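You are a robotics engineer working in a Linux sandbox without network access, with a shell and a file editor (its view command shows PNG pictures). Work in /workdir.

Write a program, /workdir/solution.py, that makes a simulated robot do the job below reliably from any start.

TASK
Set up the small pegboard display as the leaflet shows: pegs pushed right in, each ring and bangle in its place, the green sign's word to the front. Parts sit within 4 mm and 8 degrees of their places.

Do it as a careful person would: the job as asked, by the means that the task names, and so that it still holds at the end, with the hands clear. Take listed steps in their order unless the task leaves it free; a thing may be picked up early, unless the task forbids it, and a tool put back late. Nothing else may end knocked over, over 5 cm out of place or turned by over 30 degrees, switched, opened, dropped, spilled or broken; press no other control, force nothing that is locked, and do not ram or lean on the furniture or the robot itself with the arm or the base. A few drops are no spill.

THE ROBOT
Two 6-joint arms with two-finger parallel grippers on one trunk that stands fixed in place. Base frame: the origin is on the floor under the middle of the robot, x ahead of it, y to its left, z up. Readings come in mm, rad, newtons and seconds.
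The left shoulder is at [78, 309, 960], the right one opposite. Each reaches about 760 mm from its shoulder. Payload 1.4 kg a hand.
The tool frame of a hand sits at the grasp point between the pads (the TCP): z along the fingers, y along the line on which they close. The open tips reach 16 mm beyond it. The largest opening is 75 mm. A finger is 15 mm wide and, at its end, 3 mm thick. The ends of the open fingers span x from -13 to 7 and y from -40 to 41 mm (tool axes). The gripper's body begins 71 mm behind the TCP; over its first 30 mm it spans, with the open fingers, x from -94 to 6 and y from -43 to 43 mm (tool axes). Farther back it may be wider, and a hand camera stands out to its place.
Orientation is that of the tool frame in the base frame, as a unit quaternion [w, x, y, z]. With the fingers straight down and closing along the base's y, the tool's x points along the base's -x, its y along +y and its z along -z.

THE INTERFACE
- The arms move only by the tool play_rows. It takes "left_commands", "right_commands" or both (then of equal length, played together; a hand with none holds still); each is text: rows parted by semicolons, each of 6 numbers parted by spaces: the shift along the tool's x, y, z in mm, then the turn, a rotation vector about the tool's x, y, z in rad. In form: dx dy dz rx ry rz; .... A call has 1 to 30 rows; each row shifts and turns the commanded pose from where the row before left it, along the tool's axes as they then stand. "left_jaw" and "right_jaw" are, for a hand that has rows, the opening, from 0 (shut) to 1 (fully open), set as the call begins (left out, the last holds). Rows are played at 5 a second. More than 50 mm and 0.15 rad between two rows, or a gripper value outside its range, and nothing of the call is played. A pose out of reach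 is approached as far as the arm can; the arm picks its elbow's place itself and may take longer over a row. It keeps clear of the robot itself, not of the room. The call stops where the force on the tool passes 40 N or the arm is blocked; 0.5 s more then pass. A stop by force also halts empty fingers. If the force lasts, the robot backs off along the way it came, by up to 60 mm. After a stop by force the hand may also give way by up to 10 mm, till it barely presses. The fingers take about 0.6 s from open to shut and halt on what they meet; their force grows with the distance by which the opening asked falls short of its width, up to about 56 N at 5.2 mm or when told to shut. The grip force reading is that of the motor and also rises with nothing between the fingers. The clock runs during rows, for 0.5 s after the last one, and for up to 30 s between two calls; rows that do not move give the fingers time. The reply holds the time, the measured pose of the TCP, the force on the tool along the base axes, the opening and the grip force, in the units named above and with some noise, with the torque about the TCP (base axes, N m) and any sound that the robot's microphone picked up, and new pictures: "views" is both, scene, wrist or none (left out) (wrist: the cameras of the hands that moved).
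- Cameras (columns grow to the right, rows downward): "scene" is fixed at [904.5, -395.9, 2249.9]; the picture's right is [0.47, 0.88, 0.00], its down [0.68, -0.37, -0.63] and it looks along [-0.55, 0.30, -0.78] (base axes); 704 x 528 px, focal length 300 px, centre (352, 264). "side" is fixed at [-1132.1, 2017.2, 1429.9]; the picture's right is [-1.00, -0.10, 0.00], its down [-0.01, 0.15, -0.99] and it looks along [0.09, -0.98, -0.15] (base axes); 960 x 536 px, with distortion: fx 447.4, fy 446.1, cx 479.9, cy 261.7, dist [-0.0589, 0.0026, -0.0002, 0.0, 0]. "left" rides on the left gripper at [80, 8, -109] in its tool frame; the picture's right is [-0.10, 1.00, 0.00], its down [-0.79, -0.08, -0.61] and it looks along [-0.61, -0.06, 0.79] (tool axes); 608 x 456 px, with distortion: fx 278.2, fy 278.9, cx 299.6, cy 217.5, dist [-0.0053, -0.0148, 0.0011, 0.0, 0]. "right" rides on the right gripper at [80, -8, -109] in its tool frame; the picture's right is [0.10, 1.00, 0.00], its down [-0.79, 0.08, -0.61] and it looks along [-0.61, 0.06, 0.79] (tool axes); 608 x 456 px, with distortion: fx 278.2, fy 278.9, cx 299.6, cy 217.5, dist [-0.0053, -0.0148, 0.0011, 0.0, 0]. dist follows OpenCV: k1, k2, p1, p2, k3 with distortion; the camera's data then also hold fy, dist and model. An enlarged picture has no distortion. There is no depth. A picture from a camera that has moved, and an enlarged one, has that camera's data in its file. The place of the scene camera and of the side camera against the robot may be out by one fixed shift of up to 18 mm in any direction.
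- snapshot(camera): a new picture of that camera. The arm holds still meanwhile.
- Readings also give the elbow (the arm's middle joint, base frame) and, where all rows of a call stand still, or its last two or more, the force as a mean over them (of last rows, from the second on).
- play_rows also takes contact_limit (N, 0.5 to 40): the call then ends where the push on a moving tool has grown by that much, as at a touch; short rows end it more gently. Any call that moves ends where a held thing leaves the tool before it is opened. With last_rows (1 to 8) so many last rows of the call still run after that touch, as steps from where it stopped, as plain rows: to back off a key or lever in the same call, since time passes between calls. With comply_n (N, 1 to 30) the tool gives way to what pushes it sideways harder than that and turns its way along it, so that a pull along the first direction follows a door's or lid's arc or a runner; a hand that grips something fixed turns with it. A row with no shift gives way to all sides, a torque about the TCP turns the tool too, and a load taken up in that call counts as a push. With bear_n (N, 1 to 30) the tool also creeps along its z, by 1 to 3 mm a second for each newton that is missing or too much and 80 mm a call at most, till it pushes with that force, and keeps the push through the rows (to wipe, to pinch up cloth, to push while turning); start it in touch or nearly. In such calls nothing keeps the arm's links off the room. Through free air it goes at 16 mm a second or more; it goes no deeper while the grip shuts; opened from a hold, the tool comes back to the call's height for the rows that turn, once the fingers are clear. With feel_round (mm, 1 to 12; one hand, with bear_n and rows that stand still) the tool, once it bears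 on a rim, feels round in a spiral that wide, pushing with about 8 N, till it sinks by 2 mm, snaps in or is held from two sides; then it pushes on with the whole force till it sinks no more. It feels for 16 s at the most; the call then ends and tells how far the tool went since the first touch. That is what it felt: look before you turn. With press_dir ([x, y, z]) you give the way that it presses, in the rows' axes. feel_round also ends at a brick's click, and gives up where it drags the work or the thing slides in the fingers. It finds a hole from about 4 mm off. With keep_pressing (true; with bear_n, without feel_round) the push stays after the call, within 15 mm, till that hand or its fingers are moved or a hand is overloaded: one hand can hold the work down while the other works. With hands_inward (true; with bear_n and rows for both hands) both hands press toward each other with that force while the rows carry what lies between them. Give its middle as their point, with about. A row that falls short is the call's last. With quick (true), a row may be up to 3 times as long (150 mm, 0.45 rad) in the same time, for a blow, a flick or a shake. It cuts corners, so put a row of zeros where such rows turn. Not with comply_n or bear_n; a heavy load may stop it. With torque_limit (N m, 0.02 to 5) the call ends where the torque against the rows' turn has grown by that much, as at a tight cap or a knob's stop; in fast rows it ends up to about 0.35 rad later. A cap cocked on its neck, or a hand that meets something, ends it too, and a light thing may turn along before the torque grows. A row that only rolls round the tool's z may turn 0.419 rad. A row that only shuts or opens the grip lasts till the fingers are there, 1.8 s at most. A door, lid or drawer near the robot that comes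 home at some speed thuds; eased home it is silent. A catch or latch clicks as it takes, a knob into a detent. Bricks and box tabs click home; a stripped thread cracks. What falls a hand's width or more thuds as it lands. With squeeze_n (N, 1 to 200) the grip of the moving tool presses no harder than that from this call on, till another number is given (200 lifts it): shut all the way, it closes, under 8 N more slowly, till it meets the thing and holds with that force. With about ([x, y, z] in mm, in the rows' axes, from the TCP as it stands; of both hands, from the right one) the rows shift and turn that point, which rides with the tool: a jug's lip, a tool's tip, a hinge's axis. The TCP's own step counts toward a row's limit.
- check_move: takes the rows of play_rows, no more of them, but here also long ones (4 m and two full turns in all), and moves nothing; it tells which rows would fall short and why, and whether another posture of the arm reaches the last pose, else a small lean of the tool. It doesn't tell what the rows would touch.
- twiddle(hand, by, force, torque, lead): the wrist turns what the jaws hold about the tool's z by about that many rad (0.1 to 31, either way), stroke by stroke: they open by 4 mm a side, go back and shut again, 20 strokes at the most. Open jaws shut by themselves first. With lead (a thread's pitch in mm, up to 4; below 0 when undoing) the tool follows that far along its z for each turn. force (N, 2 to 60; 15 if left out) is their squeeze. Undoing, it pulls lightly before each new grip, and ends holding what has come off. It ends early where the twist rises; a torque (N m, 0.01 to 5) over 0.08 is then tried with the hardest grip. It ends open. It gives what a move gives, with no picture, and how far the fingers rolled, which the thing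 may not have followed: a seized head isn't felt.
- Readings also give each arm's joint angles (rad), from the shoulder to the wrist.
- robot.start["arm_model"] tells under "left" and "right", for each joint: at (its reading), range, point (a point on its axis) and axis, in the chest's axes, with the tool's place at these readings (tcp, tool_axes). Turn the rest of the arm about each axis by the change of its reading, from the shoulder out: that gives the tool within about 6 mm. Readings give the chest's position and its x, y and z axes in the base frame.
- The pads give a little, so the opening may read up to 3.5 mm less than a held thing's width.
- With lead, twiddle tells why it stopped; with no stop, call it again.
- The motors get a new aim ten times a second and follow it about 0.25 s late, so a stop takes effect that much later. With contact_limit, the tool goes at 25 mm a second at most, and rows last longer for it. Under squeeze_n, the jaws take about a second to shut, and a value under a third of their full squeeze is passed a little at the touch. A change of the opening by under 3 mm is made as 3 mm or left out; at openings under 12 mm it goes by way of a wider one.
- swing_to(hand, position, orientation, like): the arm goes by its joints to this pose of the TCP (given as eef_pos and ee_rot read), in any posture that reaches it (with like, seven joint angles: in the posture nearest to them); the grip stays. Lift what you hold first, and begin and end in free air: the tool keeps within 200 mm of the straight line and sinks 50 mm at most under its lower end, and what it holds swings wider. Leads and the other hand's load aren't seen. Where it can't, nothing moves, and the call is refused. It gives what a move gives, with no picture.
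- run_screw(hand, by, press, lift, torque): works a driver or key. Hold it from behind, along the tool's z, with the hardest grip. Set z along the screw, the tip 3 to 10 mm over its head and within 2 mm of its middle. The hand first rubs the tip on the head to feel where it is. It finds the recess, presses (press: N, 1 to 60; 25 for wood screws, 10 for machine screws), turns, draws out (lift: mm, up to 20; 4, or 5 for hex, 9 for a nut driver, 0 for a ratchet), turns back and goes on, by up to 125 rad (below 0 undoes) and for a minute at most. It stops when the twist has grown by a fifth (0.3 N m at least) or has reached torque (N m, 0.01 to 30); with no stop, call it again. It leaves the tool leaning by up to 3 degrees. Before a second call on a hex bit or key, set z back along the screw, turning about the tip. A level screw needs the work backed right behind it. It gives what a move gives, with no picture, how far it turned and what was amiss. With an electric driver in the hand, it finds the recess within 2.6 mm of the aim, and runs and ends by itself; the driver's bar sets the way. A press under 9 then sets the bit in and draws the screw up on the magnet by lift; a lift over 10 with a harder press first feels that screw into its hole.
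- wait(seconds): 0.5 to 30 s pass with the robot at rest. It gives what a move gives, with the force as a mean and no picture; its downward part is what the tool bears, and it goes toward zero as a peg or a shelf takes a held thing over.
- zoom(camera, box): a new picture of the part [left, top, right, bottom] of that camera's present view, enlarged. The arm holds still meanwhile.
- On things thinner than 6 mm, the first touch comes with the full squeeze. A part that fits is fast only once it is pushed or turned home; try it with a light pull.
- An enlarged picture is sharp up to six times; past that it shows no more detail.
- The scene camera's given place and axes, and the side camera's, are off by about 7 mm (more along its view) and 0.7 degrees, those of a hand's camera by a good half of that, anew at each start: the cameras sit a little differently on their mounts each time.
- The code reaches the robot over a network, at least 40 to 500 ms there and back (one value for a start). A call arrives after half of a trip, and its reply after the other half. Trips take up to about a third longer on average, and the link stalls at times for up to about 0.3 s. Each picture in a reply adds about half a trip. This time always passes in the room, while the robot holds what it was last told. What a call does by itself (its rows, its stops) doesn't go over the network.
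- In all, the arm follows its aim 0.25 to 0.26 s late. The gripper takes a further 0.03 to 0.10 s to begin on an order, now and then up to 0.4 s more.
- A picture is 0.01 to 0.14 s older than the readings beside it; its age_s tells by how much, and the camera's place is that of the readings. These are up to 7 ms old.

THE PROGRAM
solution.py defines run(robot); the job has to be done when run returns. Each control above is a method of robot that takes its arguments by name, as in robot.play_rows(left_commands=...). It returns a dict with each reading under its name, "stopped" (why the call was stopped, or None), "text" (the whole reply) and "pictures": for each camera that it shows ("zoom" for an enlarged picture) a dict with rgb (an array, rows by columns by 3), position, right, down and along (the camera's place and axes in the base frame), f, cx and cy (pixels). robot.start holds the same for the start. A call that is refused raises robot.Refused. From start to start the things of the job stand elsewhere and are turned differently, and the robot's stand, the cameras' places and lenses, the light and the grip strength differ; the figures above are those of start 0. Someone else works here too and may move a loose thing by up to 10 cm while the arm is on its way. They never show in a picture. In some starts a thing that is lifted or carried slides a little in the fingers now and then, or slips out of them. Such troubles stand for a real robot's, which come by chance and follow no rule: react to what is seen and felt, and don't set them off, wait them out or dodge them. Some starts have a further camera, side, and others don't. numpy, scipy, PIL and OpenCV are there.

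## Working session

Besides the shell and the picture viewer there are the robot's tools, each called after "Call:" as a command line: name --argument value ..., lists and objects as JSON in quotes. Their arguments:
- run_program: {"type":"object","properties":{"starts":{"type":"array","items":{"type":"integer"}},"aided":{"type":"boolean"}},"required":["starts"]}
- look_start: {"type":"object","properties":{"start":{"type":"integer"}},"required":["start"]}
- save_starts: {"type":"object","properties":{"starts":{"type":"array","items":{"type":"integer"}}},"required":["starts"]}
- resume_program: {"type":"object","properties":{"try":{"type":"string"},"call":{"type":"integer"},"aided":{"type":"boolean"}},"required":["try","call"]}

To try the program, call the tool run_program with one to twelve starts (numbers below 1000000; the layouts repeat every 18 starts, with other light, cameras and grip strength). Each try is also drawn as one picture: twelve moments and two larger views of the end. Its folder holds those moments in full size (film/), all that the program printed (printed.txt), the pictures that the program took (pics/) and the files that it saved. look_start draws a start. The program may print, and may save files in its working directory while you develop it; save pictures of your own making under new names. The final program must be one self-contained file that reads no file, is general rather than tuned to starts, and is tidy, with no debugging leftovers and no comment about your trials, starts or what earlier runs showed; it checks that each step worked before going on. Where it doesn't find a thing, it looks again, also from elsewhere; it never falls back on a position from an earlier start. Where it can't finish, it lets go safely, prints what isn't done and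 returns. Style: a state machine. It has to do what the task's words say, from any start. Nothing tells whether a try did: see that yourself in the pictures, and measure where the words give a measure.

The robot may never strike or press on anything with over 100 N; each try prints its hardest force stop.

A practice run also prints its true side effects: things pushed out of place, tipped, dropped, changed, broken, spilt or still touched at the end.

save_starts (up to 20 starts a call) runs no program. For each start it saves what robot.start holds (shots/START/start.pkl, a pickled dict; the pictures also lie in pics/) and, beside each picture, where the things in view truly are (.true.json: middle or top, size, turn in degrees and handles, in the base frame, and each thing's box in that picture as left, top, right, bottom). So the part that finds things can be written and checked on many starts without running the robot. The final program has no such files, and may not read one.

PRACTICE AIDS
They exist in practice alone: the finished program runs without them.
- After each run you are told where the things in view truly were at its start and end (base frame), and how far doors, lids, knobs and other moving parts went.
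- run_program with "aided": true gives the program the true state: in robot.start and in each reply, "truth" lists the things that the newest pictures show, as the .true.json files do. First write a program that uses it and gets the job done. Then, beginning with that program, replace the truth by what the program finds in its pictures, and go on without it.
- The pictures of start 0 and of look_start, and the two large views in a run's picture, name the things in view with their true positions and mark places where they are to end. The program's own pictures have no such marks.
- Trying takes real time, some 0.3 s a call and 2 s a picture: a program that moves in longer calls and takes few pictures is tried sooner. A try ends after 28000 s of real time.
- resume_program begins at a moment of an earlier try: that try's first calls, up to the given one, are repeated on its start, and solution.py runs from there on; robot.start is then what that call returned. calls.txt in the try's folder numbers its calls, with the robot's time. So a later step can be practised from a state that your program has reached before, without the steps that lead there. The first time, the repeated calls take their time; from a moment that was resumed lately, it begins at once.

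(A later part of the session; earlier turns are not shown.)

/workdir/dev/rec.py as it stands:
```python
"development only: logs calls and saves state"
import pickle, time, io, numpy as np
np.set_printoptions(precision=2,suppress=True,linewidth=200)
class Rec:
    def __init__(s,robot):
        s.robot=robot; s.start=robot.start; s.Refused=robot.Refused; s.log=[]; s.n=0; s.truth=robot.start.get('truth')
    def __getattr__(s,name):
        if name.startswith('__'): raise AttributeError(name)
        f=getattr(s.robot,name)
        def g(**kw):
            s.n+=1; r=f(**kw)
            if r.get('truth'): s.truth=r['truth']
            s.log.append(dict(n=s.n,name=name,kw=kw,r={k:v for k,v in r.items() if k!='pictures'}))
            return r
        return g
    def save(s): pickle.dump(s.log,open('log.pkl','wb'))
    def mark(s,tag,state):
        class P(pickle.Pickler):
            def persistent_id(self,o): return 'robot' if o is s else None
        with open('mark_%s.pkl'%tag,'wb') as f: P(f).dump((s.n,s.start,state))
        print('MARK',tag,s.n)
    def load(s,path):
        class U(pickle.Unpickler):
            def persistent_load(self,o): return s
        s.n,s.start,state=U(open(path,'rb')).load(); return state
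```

```bash
cd /workdir; cat dev/see.py dev/find.py
```

```text
from cal import *
#BEGIN


# ---------------------------------------------------------------- shapes of the parts

def circle(centre, u, v, radius, n):
    """Points and tangents of a circle in the plane of the unit vectors u and v."""
    a = (np.arange(n) + 0.5)[:, None] * 2 * np.pi / n
    return centre + radius * (np.cos(a) * u + np.sin(a) * v), np.cos(a) * v - np.sin(a) * u


class Block:
    """A box about its middle, less some boxes (middle, half size) and bores (middle, axis, radius, half length)."""

    def __init__(self, size, cuts=(), bores=(), spacing=4.0):
        self.half, self.bores = np.array(size) / 2, bores
        self.cuts = [(np.array(c, float), np.array(h, float)) for c, h in cuts]
        points, tangents = [], []
        for middle, half in [(np.zeros(3), self.half)] + self.cuts:
            low, high = np.maximum(middle - half, -self.half), np.minimum(middle + half, self.half)
            for k, (along, u, v) in enumerate(np.roll(np.eye(3), -k, 0) for k in range(3)):
                n = max(3, int((high - low)[k] / spacing))
                line = (low[k] + (high - low)[k] * (np.arange(n) + 0.5) / n)[:, None] * along
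                for corner in (a * u + b * v for a in (low, high) for b in (low, high)):
                    around = sum(self.inside(line + corner + 0.2 * (a * u + b * v)) * 1 for a in (-1, 1) for b in (-1, 1))
                    points.append((line + corner)[around % 2 == 1])
                    tangents.append(np.tile(along, (len(points[-1]), 1)))
        for middle, axis, radius, length in bores:
            along, u, v = np.roll(np.eye(3), -axis, 0)
            for end in (-1, 1):
                if abs(middle[axis] + end * length) >= self.half[axis]:
                    centre = np.array(middle) * (1 - along) + end * along * self.half
                    for found, part in zip((points, tangents), circle(centre, u, v, radius, 12 + int(radius))):
                        found.append(part)
        self.points, self.tangents = np.vstack(points), np.vstack(tangents)

    def inside(self, p):
        solid = np.all(np.abs(p) < self.half, -1)
        for middle, half in self.cuts:
            solid &= np.any(np.abs(p - middle) > half, -1)
        candidates = p[solid]
        kept = np.ones(len(candidates), bool)
        for middle, axis, radius, length in self.bores:
            d = (candidates - middle) ** 2
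            kept &= (d[:, axis] > length ** 2) | (d.sum(1) - d[:, axis] > radius ** 2)
        solid[solid] = kept
        return solid

    def edges(self, eye):
        return self.points, self.tangents, np.ones(len(self.points), bool)


class Turned:
    """A body turned about z, from its outline of (radius, z) with z rising; it may have a bore."""

    def __init__(self, outline, bore=0.0, creases=()):
        self.r, self.z = np.array(outline, float).T
        self.bore, self.half = bore, np.array([self.r.max(), self.r.max(), self.z.max()])
        rims = list(outline) + ([(bore, self.z[0]), (bore, self.z[-1])] if bore else [])
        circles = [circle([0, 0, z], np.eye(3)[0], np.eye(3)[1], r, min(int(4 + 4 * r), 28 + int(r))) for r, z in rims]
        self.points, self.tangents = (np.vstack(part) for part in zip(*circles))
        self.sharp = np.concatenate([[k in creases or k >= len(outline)] * len(c[0]) for k, c in enumerate(circles)])

    def inside(self, p):
        r = np.hypot(p[..., 0], p[..., 1])
        return (r < np.interp(p[..., 2], self.z, self.r, 0, 0)) & (r > self.bore)

    def edges(self, eye):
        z = np.arange(self.z[0] + 0.4, self.z[-1], 1.5)
        r = np.interp(z, self.z, self.r)
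        slope = (np.interp(z + 0.05, self.z, self.r) - r) / 0.05
        c = (r - slope * (z - eye[2])) / max(np.hypot(eye[0], eye[1]), 1e-6)
        z, r, slope, c = (np.tile(v[np.abs(c) < 1], 2) for v in (z, r, slope, c))
        a = np.arctan2(eye[1], eye[0]) + np.arccos(c) * np.repeat([-1, 1], len(c) // 2)
        points = np.c_[r * np.cos(a), r * np.sin(a), z]
        tangents = unit(np.c_[slope * np.cos(a), slope * np.sin(a), np.ones(len(a))])
        return np.vstack([self.points, points]), np.vstack([self.tangents, tangents]), np.r_[self.sharp, z > 1e9]


HOLES = {(row, column): np.array([0.0, 90.0 - 45 * column, 82.5 - 45 * row]) for row in range(4) for column in range(5)}
FOOT = Block((125, 300, 34), [((8.25, 0, 17), (9.4, 130.7, 28))], spacing=5.0)
BOARD = Block((18, 260, 235), bores=[(h, 0, 5.0, 10) for h in HOLES.values()], spacing=8.0)
SHELF = Block((50, 140, 17), [((0, y, -8.5), (30, 7.7, 7)) for y in (-45, 45)],
              [((0, y, 8.5), 2, 15.8, 3) for y in (-36, 36)], 3.0)
SIGN = Block((31.5, 140, 44), [((0, 0, -22), (9.5, 80, 12))], spacing=3.0)
PEG = Turned([(6.3, -39), (9, -36), (9, -32), (7, -30.2), (7, 21.3), (4.9, 21.5), (4.9, 37.4), (3.6, 38.8)], 0, (0, 1, 2))
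CONE = Turned([(12.6, -24), (14, -22.6), (14, -13), (4.5, 22), (1.2, 24)], 0, (0,))
RING = Turned([(10.6, -4.5), (11.4, -2.2), (11.4, 2.2), (10.6, 4.5)], 9.0, (3, 0))
RINGED = Turned([(12.6, -24), (14, -22.6), (14, -13), (9, 5.4), (10.6, 5.5), (11.4, 7.8), (11.4, 12.2), (10.6, 14.5),
                 (9, 14.55), (6.5, 14.6), (4.5, 22), (1.2, 24)], 0, (0, 4, 7, 8))
BANGLE = Turned([(34, -8), (35.7, -4.3), (36.8, -1.2), (36.8, 1.2), (35.7, 4.3), (34, 8)], 31.3, (0, 5))


# ---------------------------------------------------------------- fitting a shape to pictures

def tint(rgb):
    """Brightness, redness and blueness, as logarithms."""
    r, g, b = np.moveaxis(np.log(np.asarray(rgb, np.float32) + 8), -1, 0)
    return np.stack([(r + g + b) / 3, r - g, b - g], -1)


# Hue and its tolerance in degrees, least and greatest saturation, against the grey of the mat.
COLOURS = {"foot": (-58, 14, 0.36, 0.8), "board": (-60, 22, 0.09, 0.27), "peg": (-51, 9, 0.36, 0.85),
           "pine": (-63, 12, 0.25, 0.7), "shelf": (-39, 12, 0.2, 0.55), "cone": (146, 18, 0.22, 2.0),
           "gold": (-62, 14, 0.15, 0.8), "orange": (-61, 12, 0.55, 3.0), "pink": (22, 16, 0.25, 3.0),
           "purple": (58, 16, 0.3, 3.0), "teal": (-175, 16, 0.3, 3.0), "green": (-148, 18, 0.15, 2.0)}


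def likeness(tints, colour):
    """How well tints match a colour, from 0 to 1; None stands for any colour."""
    if colour is None:
        return np.ones(tints.shape[:-1])
    hue, tolerance, least, most = COLOURS[colour]
    off = wrap(np.arctan2(tints[..., 2], tints[..., 1]) - np.radians(hue)) / np.radians(tolerance)
    saturation = np.maximum(np.hypot(tints[..., 1], tints[..., 2]), 1e-3)
    return 1 / (1 + off ** 4) / (1 + (least / saturation) ** 8) / (1 + (saturation / most) ** 8)


def balance(views):
    """Takes each camera's grey from the mat."""
    grid = ground(220, 700, -350, 250, 6, TABLE)
    for arm in {v.arm for v in views}:
        tints = np.vstack([tint(v.sample(v.rgb, grid))[v.sample(v.open, grid) > 250] for v in views if v.arm is arm])
        bins, counts = np.unique((tints[:, 1:] / 0.04).round(), axis=0, return_counts=True)
        arm.grey = np.median(tints[np.abs(tints[:, 1:] - 0.04 * bins[counts.argmax()]).max(1) < 0.06], 0)


def hidden(eye, points, boxes):
    return np.any([box.hides(eye, points) for box in boxes] + [np.zeros(len(points), bool)], 0)


def outline(shape, T, view, boxes):
    """Visible edge points of a shape: places, pixels, normals in the picture, and whether they bound the shape."""
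    eye = apply(inv(T), view.eye)
    points, tangents, sharp = shape.edges(eye)
    world = apply(T, points)
    pixels = view.project(world)
    keep = np.all((pixels > 3) & (pixels < view.size - 4), 1) & ~hidden(view.eye, world, boxes)
    keep[keep] = view.open[tuple(pixels[keep].astype(int).T[::-1])] > 0
    back = unit(eye - points)
    keep &= np.linalg.norm(np.cross(back, tangents), axis=1) > 0.25
    points, tangents, sharp, back = points[keep], tangents[keep], sharp[keep], back[keep]
    across = unit(np.cross(back, tangents))
    steps = np.geomspace(0.4, 2 * shape.half.max(), 16)[:, None, None]
    front = np.array([shape.inside(points + s * 0.2 * across + steps * back).any(0) for s in (-1, 1)])
    behind = np.array([shape.inside(points + s * 0.2 * across - np.r_[0 * steps[:1], steps] * back).any(0) for s in (-1, 1)])
    body = front | behind
    bound = body[0] != body[1]
    keep = bound | (sharp & ~front.all(0) & body[0])
    across *= np.where(body[1] & bound, -1, 1)[:, None]
    points, across, tangents = points[keep], across[keep], tangents[keep]
    pixels = view.project(apply(T, points))
    along = unit(view.project(apply(T, points + 0.1 * tangents)) - pixels)
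    normals = along[:, ::-1] * [1, -1]
    normals *= np.sign((normals * (view.project(apply(T, points + 0.1 * across)) - pixels)).sum(1))[:, None]
    return points, pixels, normals, bound[keep]


def edge_candidates(view, colour, pixels, normals, bound, reach):
    """Offsets (px) and strengths of the colour edges on each normal within the reach."""
    step = max(0.7, reach / 28)
    s = np.arange(-int(reach / step) - 4, int(reach / step) + 5) * step
    image = view.blurred(step * 0.7)
    lines = 0
    for side in (-1.2 * step, 0, 1.2 * step):
        at = ((pixels + side * normals[:, ::-1] * [1, -1])[:, None] + s[:, None] * normals[:, None]).astype(np.float32)
        lines = lines + cv2.remap(image, at[..., 0], at[..., 1], cv2.INTER_LINEAR, borderMode=cv2.BORDER_REPLICATE) / 3
    change = np.linalg.norm(lines[:, 2:] - lines[:, :-2], axis=-1)
    like = np.maximum(likeness(tint(lines) - view.arm.grey, colour), 0.7 * (colour == "board") * (lines.min(-1) > 215))
    peak, before, after = change[:, 3:-3], change[:, 2:-4], change[:, 4:-2]
    offsets = s[4:-4] + step * 0.5 * (before - after) / np.minimum(before + after - 2 * peak, -1e-6) * (peak >= before) * (peak > after)
    inner, outer = np.maximum(like[:, :-8], like[:, 2:-6]), like[:, 8:]
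    if colour == "cone":
        # The glossy cone mirrors the room along its outline and shows its own colour only farther in.
        deep = (0.6 * pixels + 0.4 * pixels.mean(0))[None].astype(np.float32)
        deep = tint(cv2.remap(image, deep[..., 0], deep[..., 1], cv2.INTER_LINEAR)) - view.arm.grey
        inner = np.maximum(inner, 0.8 * np.percentile(likeness(deep, colour), 75))
    belongs = np.where(bound[:, None], 0.3 * inner + 0.7 * np.clip(inner - outer, 0, 1), 0.6 * np.maximum(inner, outer))
    contrast = peak / (lines[:, 4:-4].mean(-1) + 40)
    strength = contrast ** 2 / (contrast ** 2 + 0.07 ** 2) * (belongs + 0.03) * (peak >= before) * (peak > after)
    return offsets, strength


class Fit:
    """A fitted pose, the share of the outline that the pictures bear out, and how much outline was in view."""

    def __init__(self, T, support, seen, spread):
        self.pose, self.support, self.seen, self.spread = T, support, seen, spread


def fit(shape, colour, start, views, freedom, reach=6.0, boxes=(), frame=None):
    """Moves a shape from its starting pose until its edges lie on those of the pictures.

    freedom: standard deviations (mm, degrees) of the pose along and about the axes of the frame.
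    A seventh unknown lets the whole outline swell or shrink, as bright parts of a picture spill over dark ones."""
    frame = start if frame is None else frame
    prior = np.diag(1 / np.r_[freedom[:3], np.radians(freedom[3:]), 0.4] ** 2)
    axes, T, total = frame[:3, :3], start, np.zeros(6)
    for search in (reach, reach / 2, min(reach / 4, 1.5), 0.0):
        pivot = apply(T @ inv(start), frame[:3, 3])
        rows, candidates = [], []
        for view in views:
            points, pixels, normals, bound = outline(shape, T, view, boxes)
            if len(points) < 5:
                continue
            world = apply(T, points)
            slope = np.stack([((view.project(world + 0.1 * a) - pixels) * normals).sum(1) / 0.1 for a in np.eye(3)], 1)
            scale = np.median(np.linalg.norm(slope, axis=1))
            grain = max(0.8, 0.14 * scale)
            wide = max(search * scale, 4 * grain)
            offsets, strength = edge_candidates(view, colour, pixels, normals, bound, wide)
            best = np.argsort(-strength, 1)[:, :5]
            rows.append(np.c_[slope @ axes, np.cross(world - pivot, slope) @ axes, bound] / grain)
            candidates.append([np.take_along_axis(offsets, best, 1) / grain, np.take_along_axis(strength, best, 1),
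                               np.full((len(points), 1), wide / grain)])
        if not rows:
            return Fit(start, 0.0, 0, np.array(freedom, float))
        J = np.vstack(rows)
        offsets, strength, wide = (np.vstack(part) for part in zip(*candidates))
        step = np.zeros(7)
        for narrow in np.geomspace(0.5, 0.18, 10):
            sigma = np.maximum(wide * narrow, 0.9)
            weight = strength * np.exp(-0.5 * ((offsets - (J @ step)[:, None]) / sigma) ** 2)
            share = weight / (weight.sum(1, keepdims=True) + 0.12)
            w = share.sum(1) / sigma[:, 0] ** 2 / 4
            aim = (share * offsets).sum(1) / (share.sum(1) + 1e-9)
            H = J.T @ (J * w[:, None]) + prior
            step = np.linalg.solve(H, J.T @ (w * aim) - prior @ np.r_[total, 0])
        total += step[:6]
        T = pose(rot(axes @ step[3:6]), pivot + axes @ step[:3]) @ pose(p=-pivot) @ T
    near = np.abs(offsets - (J @ step)[:, None]) < 2
    spread = np.sqrt(np.diag(np.linalg.inv(H)))[:6] * [1, 1, 1, 57.3, 57.3, 57.3]
    return Fit(T, float(np.mean((strength * near).max(1) > 0.2)), len(J), spread)
from see import *
#BEGIN


# ---------------------------------------------------------------- finding the parts

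FLAT = np.eye(4)
# Shape, colour, period of the turn about the vertical in degrees, and the ways it may lie: (orientation, height).
KINDS = {"foot": (FOOT, "foot", 180, [(FLAT, 17.0)]),
         "board": (BOARD, "board", 180, [(FLAT, 125.0)]),
         "shelf": (SHELF, "shelf", 180, [(FLAT, 8.5)]),
         "sign": (SIGN, "green", 180, [(FLAT, 22.0)]),
         "peg": (PEG, "peg", 360, [(turn("y", 90), 19.0)]),
         "cone": (CONE, "cone", 0, [(FLAT, 24.0)]),
         "ring": (RING, "gold", 0, [(FLAT, 4.5)])}
KINDS.update({colour: (BANGLE, colour, 0, [(FLAT, 8.0)]) for colour in ("orange", "teal", "pink", "purple")})
COUNTS = {"peg": 6, "cone": 2, "ring": 2}
BENCH = (160, 860, -480, 520)
CELL = 2.0


def votes(picture, grid, views, boxes=(), steep=2):
    """Mean, over the views that see them, of a picture's values at the points of a grid."""
    total, weights = 0.0, 0.0
    for view in views:
        weight = (view.sample(view.open, grid) > 250) * np.abs(unit(grid - view.eye)[..., 2]) ** steep
        if len(boxes):
            weight[weight > 0] *= ~hidden(view.eye, grid[weight > 0], boxes)
        if weight.any():
            total, weights = total + weight * view.sample(picture(view), grid), weights + weight
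    return (total / (weights + 0.012 * len(views)) + 0 * grid[..., 0]).astype(np.float32)


def coloured(colour):
    return lambda view: likeness(tint(view.blurred(0.5)) - view.arm.grey, colour).astype(np.float32)


def holed(view):
    """Dark spots on the board's colour."""
    image = view.blurred(1.0)
    closed = cv2.morphologyEx(image, cv2.MORPH_CLOSE, np.ones((17, 17), np.uint8))
    around = cv2.erode(likeness(tint(closed) - view.arm.grey, "board"), np.ones((9, 9), np.uint8))
    return (np.clip((tint(closed) - tint(image))[..., 0] / 0.3, 0, 1) * around).astype(np.float32)


def stencil(shape, T):
    """Weights that score a shape's outline from above: positive on it, negative round it."""
    n = int((np.linalg.norm(shape.half) + 10) / CELL)
    grid = ground(-n * CELL, n * CELL + 1, -n * CELL, n * CELL + 1, CELL, 0)
    body = np.any([shape.inside(apply(inv(T), grid + z * UP)) for z in (-0.7 * shape.half.min(), 0, 3)], 0)
    away = cv2.distanceTransform(np.uint8(~body), cv2.DIST_L2, 3) * CELL
    rim = (away > 2.5) & (away < 9)
    return (body / body.sum() - rim / rim.sum()).astype(np.float32)


def peaks(scores, poses, grid, count, half):
    """The best poses by a stack of score maps, one map for each orientation."""
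    best, which, found = scores.max(0), scores.argmax(0), []
    for _ in range(count):
        at = np.unravel_index(best.argmax(), best.shape)
        found.append((float(best[at]), moved(poses[which[at]], grid[at] * [1, 1, 0])))
        best[Box(found[-1][1], half).distance(grid + found[-1][1][2, 3] * UP) < 12] = -1
    return found


def guesses(kind, views, area, count, boxes=()):
    """Rough poses of things of a kind within an area of the bench, with their scores."""
    shape, colour, period, ways = KINDS[kind]
    grid = ground(*area, CELL, 0)
    scores, poses = [], []
    for way, height in ways:
        turns = [shift(z=TABLE + height) @ turn("z", yaw) @ way for yaw in np.arange(-period / 2, period / 2 + 1e-6, 4)]
        if kind == "board":
            heights = {hole[2] for hole in HOLES.values()}
            maps = [votes(holed, grid + (TABLE + height + z) * UP, views, boxes, 0) for z in heights]
            vote = sum(cv2.GaussianBlur(cv2.dilate(m, np.ones((3, 3))), (0, 0), 2) for m in maps) / len(maps)
            for T in turns:
                steps = [(T[:3, :3] @ HOLES[0, column])[:2] / CELL for column in range(5)]
                scores.append(sum(np.roll(vote, step.round().astype(int), (0, 1)) for step in steps) / 5)
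        else:
            level = TABLE + height + {"foot": 12, "sign": 16, "cone": -18}.get(kind, 1)
            vote = votes(coloured(colour), grid + level * UP, views, boxes)
            scores += [cv2.filter2D(vote, -1, stencil(shape, pose(T[:3, :3])), borderType=cv2.BORDER_CONSTANT) for T in turns]
        poses += turns
    taken = np.any([box.distance(grid + (TABLE + 12) * UP) < 6 + shape.half.min() for box in boxes], 0)
    return peaks(np.array(scores) - taken, poses, grid, count, shape.half)


def resting_play(kind, T, reach, level=True):
    """How freely a thing on the bench may shift and turn in a fit, and the frame for that."""
    lift, lean = (1.0, 0.5) if level else (8.0, 2.0)
    if kind == "board":
        return [reach, reach, max(lift, 2), lean, 5.0, 5.0], T
    return [reach, reach, lift, lean, lean, 5.0], pose(p=T[:3, 3])


def refine(kind, T, views, boxes=(), reach=6.0, level=True):
    """Fits a thing that lies on the bench, from a rough pose."""
    play, frame = resting_play(kind, T, reach, level)
    return fit(*KINDS[kind][:2], T, views, play, reach, boxes, frame)


def find(kind, views, area=BENCH, count=1, boxes=(), level=True):
    """Fits of the things of a kind that the views show in an area, the most trustworthy first."""
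    shape, fits = KINDS[kind][0], []
    for score, T in guesses(kind, views, area, count + 6, boxes):
        if score < 0.2 or len(fits) > count + 1 - sum(f.support > 0.8 for f in fits) // count:
            break
        starts = [T]
        if kind in ("foot", "peg"):
            starts.append(moved(turn("z", 180) @ pose(T[:3, :3]), T[:3, 3]))
        if kind in ("sign", "shelf"):
            starts += [T @ shift(y=y) for y in (-10, 10)]
        if kind == "board":
            T = T @ shift(x=9 * np.sign(sum(T[:3, 0] @ (T[:3, 3] - v.eye) for v in views)))
            starts = [T @ shift(y=y) @ turn("y", lean) for y in (-45, 0, 45) for lean in (-3, 3)]
        best = max((refine(kind, S, views, boxes, 6.0 if level else 10.0, level) for S in starts), key=lambda f: f.support)
        best.score = score
        if not level or abs(best.pose[2, 3] - T[2, 3]) < 6:
            fits.append(best)
    fits.sort(key=lambda f: -f.support - f.score)
    return [f for n, f in enumerate(fits)
            if all(np.linalg.norm(f.pose[:3, 3] - g.pose[:3, 3]) > shape.half.min() + 8 for g in fits[:n])]


def reframe(M, views):
    """Moves the whole calibrated frame."""
    for arm in {v.arm for v in views}:
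        arm.base = M @ arm.base
    for view in views:
        view.place()


def lettering(T, side, views, boxes):
    """Contrast of the print on one face of the sign; an unseen face gets a value between blank and printed."""
    y, z = np.meshgrid(np.arange(-58.0, 59), np.arange(-9.0, 13))
    face = apply(T, np.stack([0 * y + side * SIGN.half[0], y, z], -1))
    total, weights = 0.027 * 0.005, 0.005
    for view in views:
        back = view.eye - face.mean((0, 1))
        detail = side * (back @ T[:3, 0]) / (back @ back) * view.f[0]
        seen = (view.sample(view.open, face) > 250) & ~hidden(view.eye, face.reshape(-1, 3), boxes).reshape(y.shape)
        if detail > 0.1 and seen.mean() > 0.6:
            light = tint(view.sample(view.rgb, face))[..., 0]
            marks = cv2.GaussianBlur(light - cv2.blur(light, (15, 1)), (0, 0), 1.3)
            total, weights = total + detail ** 2 * marks[seen].std(), weights + detail ** 2
    return total / weights


def level_by(things):
    """The move of the frame that puts fitted things (kind, pose) at their heights over a level bench."""
    points = np.array([T[:3, 3] for _, T in things])
    middle = points.mean(0)
    rows = np.c_[np.ones(len(points)), points[:, 1] - middle[1], middle[0] - points[:, 0]]
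    short = TABLE + np.array([KINDS[kind][3][0][1] for kind, _ in things]) - points[:, 2]
    rise, *tilt = least_squares(lambda x: rows @ x - short, np.zeros(3), loss="cauchy", f_scale=0.7).x
    return pose(rot(np.r_[tilt, 0]), middle + rise * UP) @ pose(p=-middle)


def inventory(views):
    """Levels the calibrated frame and finds the kit: a list of (kind, pose)."""
    feet = find("foot", views, level=False)
    if not feet:
        return []
    F = feet[0].pose
    reframe(shift(*F[:2, 3], TABLE + 17) @ turn("z", yaw_of(F)) @ inv(F), views)
    things, boxes = [], []
    for kind in KINDS:
        for found in find(kind, views, BENCH, COUNTS.get(kind, 1), boxes)[:COUNTS.get(kind, 1)]:
            if found.support > 0.45:
                things.append((kind, found.pose))
                boxes += [Box(found.pose, KINDS[kind][0].half)] * (kind in ("foot", "board"))

    def refined(level):
        return [(kind, refine(kind, T, views, boxes * (kind not in ("foot", "board")), 3.0, level).pose) for kind, T in things]

    M = level_by([thing for thing in refined(False) if thing[0] != "board"])
    reframe(M, views)
    things, boxes = [(kind, M @ T) for kind, T in things], [Box(M @ box.pose, box.half) for box in boxes]
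    return [(kind, faced(T, views, boxes) if kind == "sign" else T) for kind, T in refined(True)]


def faced(T, views, boxes):
    """The pose of the sign, turned so that its word is on the front face."""
    return T @ turn("z", 180) if lettering(T, 1, views, boxes) > lettering(T, -1, views, boxes) else T


def matted(view):
    tints = tint(view.blurred(1.0)) - view.arm.grey
    return np.float32((np.hypot(tints[..., 1], tints[..., 2]) < 0.075) & (tints[..., 0] < 0.22))
```

```bash
cd /workdir; cat dev/act.py dev/dbg.py
```

```text
from plan import *
#BEGIN


# ---------------------------------------------------------------- looking

# How freely a mounted thing may shift (mm) along and turn (degrees) about the display's axes.
PLAY = {"board": (3, 3, 1, 0.3, 1.5, 1), "peg": (4, 0.3, 0.3, 0.1, 1.2, 0.8), "shelf": (3, 0.7, 0.7, 0.5, 2, 1),
        "cone": (2, 2, 0.7, 2, 2, 0.1), "ring": (0.7, 0.7, 2.5, 4, 4, 0.1), "bangle": (4, 1, 0.7, 0.1, 3, 5),
        "sign": (0.7, 4, 1.5, 1.5, 2, 0.5)}


class Lost(Trouble):
    """A thing is not where it was thought to be."""

    def __init__(self, thing):
        super().__init__("the %s is not where it was" % thing.kind)
        self.thing = thing


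def around(thing, margin):
    return apply(thing.pose, CORNERS * (thing.shape.half + margin))


def picture(arm, points=None):
    """A picture from the hand at rest, enlarged round some points if they are given."""
    arm.rest(2)
    if points is not None:
        wide = View(arm, arm.robot.start["pictures"][arm.name])
        pixels = np.clip(wide.project(points), 0, wide.size)
        half = np.clip(np.max(np.ptp(pixels, axis=0) / wide.size), 1 / 6, 1) * wide.size / 2
        middle = np.clip((pixels.min(0) + pixels.max(0)) / 2, half, wide.size - half)
        if half[0] < 0.42 * wide.size[0]:
            box = [int(v) for v in np.r_[middle - half, middle + half]]
            return View(arm, arm.robot.zoom(camera=arm.name, box=box)["pictures"]["zoom"])
    return View(arm, arm.robot.snapshot(camera=arm.name)["pictures"][arm.name])


def sight(bench, thing, views, reach=6.0):
    """Refits a thing where it is thought to be; tells whether the pictures bear it out, or None if it is hidden."""
    ringed = thing.kind == "cone" and len(bench.riders(thing)) > 1
    T, screens = thing.pose, bench.screens(*bench.riders(thing) if ringed else [thing], size=0)
    if thing.holder:
        play = (2, 0.8, 2, 1.5, 2.5, 1.5) if thing.holder is views[0].arm else (2, 2, 2, 1.5, 1.5, 1.5)
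        frame = thing.holder.pose @ shift(z=8)
    elif thing.carrier is None:
        play, frame = resting_play(thing.kind, T, reach)
    else:
        pivot = apply(T, {"board": (0, 0, -105), "peg": (0, 0, 28)}.get(thing.family, (0, 0, 0)))
        play, frame = PLAY[thing.family], pose(bench.foot.pose[:3, :3], pivot)

    def fitted(start, colour=None if ringed else thing.colour):
        return fit(RINGED if ringed else thing.shape, colour, start, views, play, reach, screens, start @ inv(T) @ frame)

    found = fitted(T)
    if found.seen < 24:
        return None
    if thing.carrier is None and found.support < 0.88 and thing.shape.half[1] > 60:
        slid = [fitted(found.pose @ shift(y=y)) for y in (-30, -20, -10, 10, 20, 30)]
        found = max([found] + slid, key=lambda f: f.support + 0.05 * (f is found))
    if found.support < 0.45:
        found = fitted(T, None)
        found.support -= 0.0 if thing.holder else 0.3
    if found.support < 0.45:
        return False
    if thing.holder is views[0].arm:
        # A part that is half hidden is measured worse than it was in free air.
        thing.seen = max(thing.seen, found.seen)
        if found.seen < 0.8 * thing.seen and np.linalg.norm(found.pose[:3, 3] - T[:3, 3]) < 4:
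            return True
    if thing.carrier is bench.foot:
        bench.foot.put(standing(spot_of(found.pose @ inv(SEAT))))
    thing.put(found.pose, thing.carrier)
    return True


def relocate(bench, thing, views, area):
    """Searches an area of the bench for a thing that has been moved; tells whether it was found."""
    others = [t.pose[:3, 3] for t in bench.all(thing.family) if t is not thing and t.kind == thing.kind]
    screens = bench.screens(*bench.riders(thing))
    for found in find(thing.kind, views, area, len(others) + 1, screens):
        T = found.pose
        if found.support > 0.65 and found.seen > 40 and all(np.linalg.norm(T[:3, 3] - p) > 15 for p in others):
            if thing.kind == "sign":
                T = faced(T, views, screens)
            thing.put(T)
            return True
    return False


def vantage(arm, point, direction, distance, solids, screens):
    """A posture from which the hand's camera sees a point from about a direction and a distance."""
    random = np.random.default_rng(2)
    n = 4000
    back = unit(unit(np.array(direction, float)) + random.normal(0, 0.3, (n, 3)))
    away = distance * random.uniform(0.8, 1.4, n)
    across = unit(np.cross(back, random.normal(0, 1, (n, 3))))
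    cameras = np.tile(np.eye(4), (n, 1, 1))
    cameras[:, :3] = np.stack([across, np.cross(-back, across), -back, point + away[:, None] * back], -1)
    q = arm.solve(cameras @ turn("x", -20) @ inv(arm.mount))
    cost = np.sum((back - unit(np.array(direction, float))) ** 2, 1) * 8 + np.log(away / distance) ** 2 * 6 + 0.1 * np.abs(q[:, 5])
    order = np.array([k for k in np.argsort(cost) if arm.room(q[k]) > 0.08][:300], int)
    if len(order):
        order = order[(arm.clearance(q[order], solids) > 24) & (arm.apart(q[order]) > 40)]
    for k in order:
        if not hidden(cameras[k, :3, 3], point[None], screens)[0]:
            return q[k]
    return None


# ---------------------------------------------------------------- handling

FRICTION = 0.42
WEIGHTS = {"foot": 7.5, "board": 5.7, "shelf": 0.65, "sign": 0.9, "bangle": 0.2}


def holds(arm, grip):
    return grip.width - 4.5 < arm.gap < grip.width + 3


def attach(bench, thing, T, arm, grip):
    """Notes that an arm has taken a thing which lay at T; the pads have centred it."""
    local = inv(arm.pose) @ T
    local[1, 3] -= apply(local, grip.pose[:3, 3])[1]
    thing.put(arm.pose @ local, arm)
    thing.grip, thing.seen = grip, 0
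    bear(bench, thing)


def bear(bench, thing):
    """Has the arm allow for the bulk and the weight of what it holds."""
    arm = thing.holder
    arm.load = np.vstack([rider.balls(inv(arm.pose) @ rider.pose) for rider in bench.riders(thing)])
    arm.forces = {"weight": (thing.local[:3, 3], WEIGHTS.get(thing.family, 0.1) * UP)}


def unload(arm):
    arm.load, arm.forces = np.zeros((0, 4)), {}


def move(arm, goal, step=15.0, **options):
    """Moves straight to a pose; a stop on the way is a trouble."""
    if not arm.line(goal, step, **options) or arm.short_of(goal):
        raise Trouble("the %s arm was held up" % arm.name)


def yield_to(arm, goal, step=4.0):
    """Aims at a pose without leading the joints, so that what the hand touches can guide it."""
    if not arm.send(arm.spaced([arm.aim(arm.to_read(arm.solve(goal)))], step)):
        raise Trouble("the %s arm was stopped" % arm.name)


def close_in(arm, goal, by, tolerance=1.2):
    """Brings the fingers exactly to a pose, coming from a shift of some millimetres."""
    move(arm, moved(goal, by), 10.0)
    arm.settle(goal, (0, 0, 10), tolerance, 25.0)


def tilted(thing, place, vertex, shift_by, about_x, about_y):
    """The tool pose with the held thing near its place, tilted about one of its vertices."""
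    return place @ pose(p=np.add(vertex, shift_by)) @ turn("x", about_x) @ turn("y", about_y) @ pose(p=-vertex) @ inv(thing.local)


def seat_board(arm, board, place):
    """Puts one corner of the tilted board into the slot, against its corner, and then rights the board."""
    vertex = np.array([-9, 130, -117.5])
    tip, weight = apply(board.local, vertex), arm.forces["weight"]

    def at(x, y, depth, about_x, about_y):
        return tilted(board, place, vertex, (x, y, 28 - depth), -about_x, -about_y)

    move(arm, at(4, -5, -8, 3, 10))
    arm.settle(at(4, -5, -8, 3, 10), tip, 1.5, 100)
    move(arm, at(4, -5, 8, 3, 10), 3.0, learn=0)
    arm.forces["press"] = (tip, place[:3, :3] @ [-1.5, 1.5, -1.5])
    for step in ((8, 3, 10), (9, 3, 7), (11, 3, 4), (13, 3, 2), (14, 3, 0), (15, 2, 0), (17, 1, 0), (22, 0, 0), (30, 0, 0)):
        yield_to(arm, at(0, 0, *step))
    arm.forces = {"weight": weight}
    yield_to(arm, at(0, 0, 40, 0, 0))
    arm.forces = {"press": (np.zeros(3), -12 * UP)}
    arm.rest()


def seat_sign(arm, sign, place):
    """Lays the front lip of the tilted sign against the board's face and then rights the sign."""
    side = np.sign(inv(sign.local)[1, 3] - 100 * inv(sign.local)[1, 2] + 1e-6)
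    vertex = np.array([-9.5, 70 * side, -22])
    tip = apply(sign.local, vertex)

    def at(x, depth, about_x, about_y):
        return tilted(sign, place, vertex, (x, 0, 12 - depth), -about_x * side, -about_y)

    move(arm, at(-3, -4, 2, 10))
    arm.settle(at(-3, -4, 2, 10), tip, 0.8, 70)
    move(arm, at(-3, 4, 2, 10), 3.0, learn=0)
    move(arm, at(2.5, 4.5, 2, 10), 3.0, learn=0)
    for step in ((2, 5.5, 2, 6), (2, 6.5, 2, 2), (2, 7, 2, 0), (1.5, 8, 1, 0), (1, 10, 0, 0), (0.5, 14, 0, 0)):
        move(arm, at(*step), 3.0, learn=0)
    arm.forces = {"press": (np.zeros(3), -4 * UP)}
    arm.rest()


def give(bench, peg):
    """How far the board may lean back at the height of a peg before it stands firm."""
    return 2.0 + 0.03 * (peg.pose[2, 3] - bench.foot.pose[2, 3])


def entered(peg, view, depth):
    """Whether a peg is hidden in the board to some depth: where that part would show, the picture has the board."""
    near = unit(apply(inv(peg.pose), view.eye) * [1, 1, 0])
    spot, side = 4.9 * near + (38.8 - depth) * UP, 12 * np.cross(UP, near)
    spots = apply(peg.pose, [[spot, 5.5 * near + 17 * UP, spot + side, spot - side]])
    end, body, *board = tint(view.sample(view.blurred(0.5), spots))[0] * [0.3, 1, 1]
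    return min(np.linalg.norm(end - b) for b in board) < np.linalg.norm(end - body)


def wiggle(arm, start, end, across, sway, phase=0.0, rows=28):
    """Goes from one pose to another while swaying to all sides in the plane of two axes; ends without sway."""
    n = np.arange(1, rows + 1)
    heading, size = phase + np.pi * n / 28, sway * np.sin(np.pi * n / 4)
    shifts = np.c_[np.cos(heading), np.sin(heading)] @ across * size[:, None]
    path = [moved(end, d + max(0, 1 - 1.4 * k / rows) * (start - end)[:3, 3]) for k, d in zip(n, shifts)]
    if not arm.send(arm.lead(arm.solve(np.array(path)))[0]):
        raise Trouble("the %s arm was stopped" % arm.name)


def seat_peg(bench, arm, peg, place):
    """Rubs the peg's tip lightly round the hole till it sinks in, and works it home. place() gives its present place."""
    tip, aim = apply(peg.local, (0, 0, 39)), np.zeros(2)

    def at(x, y, depth):
        return place() @ shift(x, y, depth - 17.5) @ inv(peg.local)

    def look():
        view = picture(arm, apply(peg.pose, CORNERS * [60, 60, 32] + [0, 0, 26]))
        if not holds(arm, peg.grip):
            raise Lost(peg)
        sight(bench, bench.board, [view], 9.0)
        return view, apply(inv(place()) @ peg.pose, (0, 0, 39)) - 21.5 * UP

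    move(arm, at(0, 0, -4), 6.0)
    look()
    arm.settle(at(0, 0, -3), tip, 0.8, 30.0, tries=4)
    start, end, sway = at(0, 0, 0), at(0, 0, give(bench, peg) / 2), 4.5
    for attempt in range(9):
        arm.forces["press"] = (tip, 1.4 * place()[:3, 2])
        wiggle(arm, start, end, place()[:3, :2].T, sway, 0.9 * attempt)
        view, (*off, depth) = look()
        if depth > 12.5 and entered(peg, view, 8.0):
            return
        if depth > 5 or (depth > 1 and entered(peg, view, 2.3)):
            start, end, sway = at(*off, depth), at(*off, min(depth + 6.5, 17.5)), 4.0
        else:
            aim = np.clip(aim - 0.4 * np.array(off), -4, 4)
            start, end, sway = at(*aim, depth), at(*aim, depth + 1), min(6 + 0.7 * attempt, 9)
    raise Trouble("a peg does not find its hole")


def press_peg(bench, arm, peg, place):
    """Pushes a peg right in with the tips of the shut fingers."""
    axis, R, tip = place[:3, 2], arm.pose[:3, :3], np.array([5.0, 0, 16])
    touch = pose(R, apply(place, (0, 0, -39)) - R @ tip)
    move(arm, moved(touch, -14 * axis))
    arm.grip(0, rows=4)
    arm.settle(moved(touch, -10 * axis), tip, 1.2, 10.0)
    move(arm, moved(touch, give(bench, peg) * axis), 3.0, learn=0)


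def lower(arm, thing, place, height, end=-0.8):
    """Centres the held thing at a height over its place and brings it down to the end height."""
    goal = place @ inv(thing.local)
    move(arm, moved(goal, (height + 2) * UP), 10.0)
    if arm.settle(moved(goal, height * UP), thing.local[:3, 3], 0.7, 30.0, np.diag([1, 1, 0.5])) > 2.5:
        raise Trouble("the %s does not come to rest over its place" % thing.kind)
    move(arm, moved(goal, end * UP), 3.0, learn=0)


def drag(arm, foot, grip, way):
    """Slides the pinched foot along a way of spots. The arm bears part of its weight and makes up for the friction."""
    soles, ahead, aim = CORNERS[::2] * [50, 135, 17], np.zeros(3), spot_of(foot.pose)
    local = inv(arm.pose) @ foot.pose
    lift = 3.0 if abs(grip.pose[1, 3]) > 60 else 5.0
    shares = np.maximum(WEIGHTS["foot"] - lift * (1 + soles[:, 1] * grip.pose[1, 3] / 135 ** 2), 0) / 4
    for spot in list(way[4:-2:4]) + [way[-1]] * 3:
        headings = unit(apply(standing(spot), soles) - apply(foot.pose, soles))
        arm.forces = dict(enumerate(zip(apply(local, soles), FRICTION * shares[:, None] * headings)))
        arm.forces["weight"] = (np.array([0, 0, 12.0]), lift * UP)
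        path = arm.solve(standing(sweep(aim, spot + ahead)[1:]) @ inv(local))
        if arm.room(path).min() < -0.02 or not arm.follow(path, 6.0, learn=0):
            return
        aim = spot + ahead
        foot.put(standing(spot_of(arm.pose @ local)))
        lag = spot - spot_of(foot.pose)
        lag[2] = (lag[2] + 180) % 360 - 180
        if not holds(arm, grip) or np.any(np.abs(lag) > [35, 35, 14]):
            return
        if np.all(spot == way[-1]) and np.all(np.abs(lag) < [3, 4, 1.2]):
            return
        ahead = np.clip(ahead + 0.8 * lag, [-20, -20, -10], [20, 20, 10])
"development only: logs, marks and resumes"
import sys,os,time,pickle,traceback,json,glob; sys.path.insert(0,'/workdir/tmp')
import core,see,find,plan,act,job
from job import *
from rec import Rec
G=type('G',(),dict(E=None,robot=None,job=None,t0=time.time(),pic=0,stop=None,fits=[]))
SAVE_SIGHTS=True
Arm.routes=0; Arm.synchronous=True; Goal.placed=False; Goal.picks=0; Job.viewer=None; Thing.seen=0; Grip.squeeze=200
NAME={'foot':'display foot','board':'small pegboard','shelf':'ring shelf','peg':'display peg','cone':'ring cone','ring':'wide band ring','bangle':'resin bangle','sign':'header sign'}
def _lost(s,thing): Trouble.__init__(s,'the %s is not where it was'%getattr(thing,'kind','?')); s.thing=thing
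Lost.__init__=_lost
def P(*a):
    with open('log.txt','a') as f: print('[%d]'%G.robot.n,*a,file=f)
def truth_of(thing,T=None):
    T=thing.pose if T is None else T
    c=[t for t in (G.robot.truth or []) if t['name']==NAME[thing.family] and 'centre' in t]
    if not c or G.E is None: return None
    p=apply(G.E,T[:3,3]); t=min(c,key=lambda t:np.linalg.norm(p-t['centre']))
    return t,p-t['centre']
def align(bench):
    src=[];dst=[]; G.E=np.eye(4)
    f=truth_of(bench.foot)
    if f is None: G.E=None; return
    G.E=pose(p=-f[1])
    for it in range(3):
        src=[];dst=[]
        for th in bench.things:
            r=truth_of(th)
            if r is not None and np.linalg.norm(r[1])<(16,6,3)[it] and th.kind!='board': src.append(th.pose[:3,3]); dst.append(r[0]['centre'])
        if len(src)<3: return
        src=np.array(src);dst=np.array(dst); a=src-src.mean(0); b=dst-dst.mean(0)
        R=turn('z',np.degrees(np.arctan2((a[:,0]*b[:,1]-a[:,1]*b[:,0]).sum(),(a[:,:2]*b[:,:2]).sum())))
        G.E=pose(p=dst.mean(0)*[1,1,0])@R@pose(p=-src.mean(0)*[1,1,0])
    P('aligned',len(src),np.abs(apply(G.E,src)-dst).max(0))
_fit=see.fit
def fit_(*a,**k):
    f=_fit(*a,**k); G.fits=G.fits[-8:]+[(f,a)]; return f
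act.fit=sys.modules['find'].fit=fit_
_sight=act.sight
def sight_(bench,thing,views,*a,**k):
    T0=thing.pose; G.fits=[]; ok=_sight(bench,thing,views,*a,**k); f,args=min(G.fits,key=lambda x:np.abs(x[0].pose-thing.pose).sum()); r=truth_of(thing,f.pose); v=views[-1]
    fr=thing.holder.pose if thing.holder else np.eye(4)
    d=fr[:3,:3].T@(f.pose[:3,3]-T0[:3,3]); w=np.degrees(fr[:3,:3].T@log(f.pose[:3,:3]@T0[:3,:3].T))
    P('  sight',thing.kind,'held' if thing.holder else '','' if ok else 'FAILED','sup %.2f n %d'%(f.support,f.seen),'d',d.round(1),w.round(1),'' if r is None else 'err %s'%r[1].round(1))
    if not hasattr(v,'im'): v.im=v.rgb[...,::-1].copy(); v.no=G.robot.n
    p,px,n,b=outline(args[0],f.pose,v,args[6] if len(args)>6 else ())
    for u in px: cv2.circle(v.im,(int(u[0]*8),int(u[1]*8)),8,(0,0,255) if thing.holder else (0,255,0),-1,cv2.LINE_AA,3)
    cv2.imwrite('s%04d.jpg'%v.no,v.im)
    if SAVE_SIGHTS:
        import copy,types
        w=copy.copy(v); w.arm=types.SimpleNamespace(grey=v.arm.grey,name=v.arm.name); w.blurs={}; del w.im
        w.rgb=cv2.imencode('.png',v.rgb,[cv2.IMWRITE_PNG_COMPRESSION,1])[1]; w.open=cv2.imencode('.png',v.open)[1]
        os.makedirs('sights',exist_ok=True)
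        pickle.dump(dict(view=w,kind=thing.kind,args=args[:3]+(None,)+args[4:],pose=f.pose,held=bool(thing.holder),truth=r and r[0],E=G.E),open('sights/%d_%s.pkl'%(v.no,thing.kind),'wb'))
    return ok
act.sight=job.sight=sight_
_entered=act.entered
def entered_(peg,view,d):
    r=_entered(peg,view,d); P('  entered',d,r,apply(inv(G.job.goal.place),apply(peg.pose,(0,0,39)))-[0,0,21.5]); return r
act.entered=entered_
_wiggle=act.wiggle
def wiggle_(arm,*a,**k):
    _wiggle(arm,*a,**k); g=G.job.goal
    if g.thing.kind=='peg': P('  wiggle %.1f'%a[3],apply(inv(g.place),apply(g.thing.pose,(0,0,39)))-[0,0,21.5])
act.wiggle=wiggle_
_settle=Arm.settle
def settle_(s,*a,**k):
    n=G.robot.n; r=_settle(s,*a,**k); P('  settle %.2f in %d'%(r,G.robot.n-n)); return r
Arm.settle=settle_
_take=Arm.take
def take_(s,r):
    x=[l for l in r['text'].split('\n') if l.strip() and not l.startswith(('clock','left_','right_','chest','head','truth')) and 'joints allow' not in l]
    if r['stopped'] or x: P('  !',s.name,r['stopped'],' '.join(x)[:300])
    return _take(s,r)
Arm.take=take_
_grip=Arm.grip
def grip_(s,gap,*a,**k):
    _grip(s,gap,*a,**k)
    if gap==0: P('  grip',s.name,s.gap)
Arm.grip=grip_
def statics(j): return (j.bench.clutter+[a.postures for a in j.arms]) if j.bench else []
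def mark(j,state):
    if j.bench is None: return
    st=statics(j)
    if not os.path.exists('static.pkl'): pickle.dump((st,G.robot.start),open('static.pkl','wb'))
    class Pk(pickle.Pickler):
        def persistent_id(s,o):
            if o is G.robot: return 'robot'
            for k,x in enumerate(st):
                if o is x: return k
    for a in j.arms: a.reply=None
    os.makedirs('marks',exist_ok=True)
    f='marks/%d.pkl'%G.robot.n
    if not os.path.exists(f): Pk(open(f,'wb')).dump((j,state,G.E))
def unmark(folder,call,robot=None):
    st,start=pickle.load(open(folder+'/static.pkl','rb'))
    class U(pickle.Unpickler):
        def persistent_load(s,o): return robot if o=='robot' else st[o]
    j,state,E=U(open('%s/marks/%d.pkl'%(folder,call),'rb')).load()
    for t in j.bench.things: t.shape=KINDS[t.kind][0]
    return j,state,E,start
_enter=Job.enter
def enter_(j,state):
    mark(j,state); t=time.process_time()
    if G.stop and G.stop(j,state): return None
    P(state.name,j.step.thing.kind if j.step else '','%.0fs'%(time.time()-G.t0))
    n=_enter(j,state)
    if n is State.RECOVER: P('  TROUBLE',j.trouble,[f.name for f in traceback.extract_tb(j.trouble.__traceback__)][1:]); j.trouble.__traceback__=None
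    if state is State.SURVEY and j.bench: align(j.bench); P('foot',spot_of(j.bench.foot.pose))
    th=j.step.thing if j.step else None
    if state is State.PICK and th.holder: P('  by',th.holder.name,[g.pose.round(3).tolist() for g in GRIPS[th.family]].index(th.grip.pose.round(3).tolist()))
    if state is State.CHECK: P('  misfit %.1f mm %.1f deg'%j.step.misfit(),(inv(j.step.host.pose)@th.pose-j.step.local)[:3,3])
    if state is State.SLIDE: P('  foot',spot_of(j.bench.foot.pose),'goal',j.course[-1])
    return n
Job.enter=enter_
def begin(robot,stop=None):
    G.robot=Rec(robot); G.stop=stop; G.job=Job(G.robot)
    try: G.job.run()
    finally: G.robot.save()
def resume(robot,folder,call,stop=None,before=None):
    G.robot=Rec(robot); G.stop=stop
    G.job,state,G.E,G.robot.start=unmark('/workdir/runs/'+folder,call,G.robot); G.robot.n=call
    if before: state=before(G.job) or state
    try: G.job.run(state)
    finally: G.robot.save()
```

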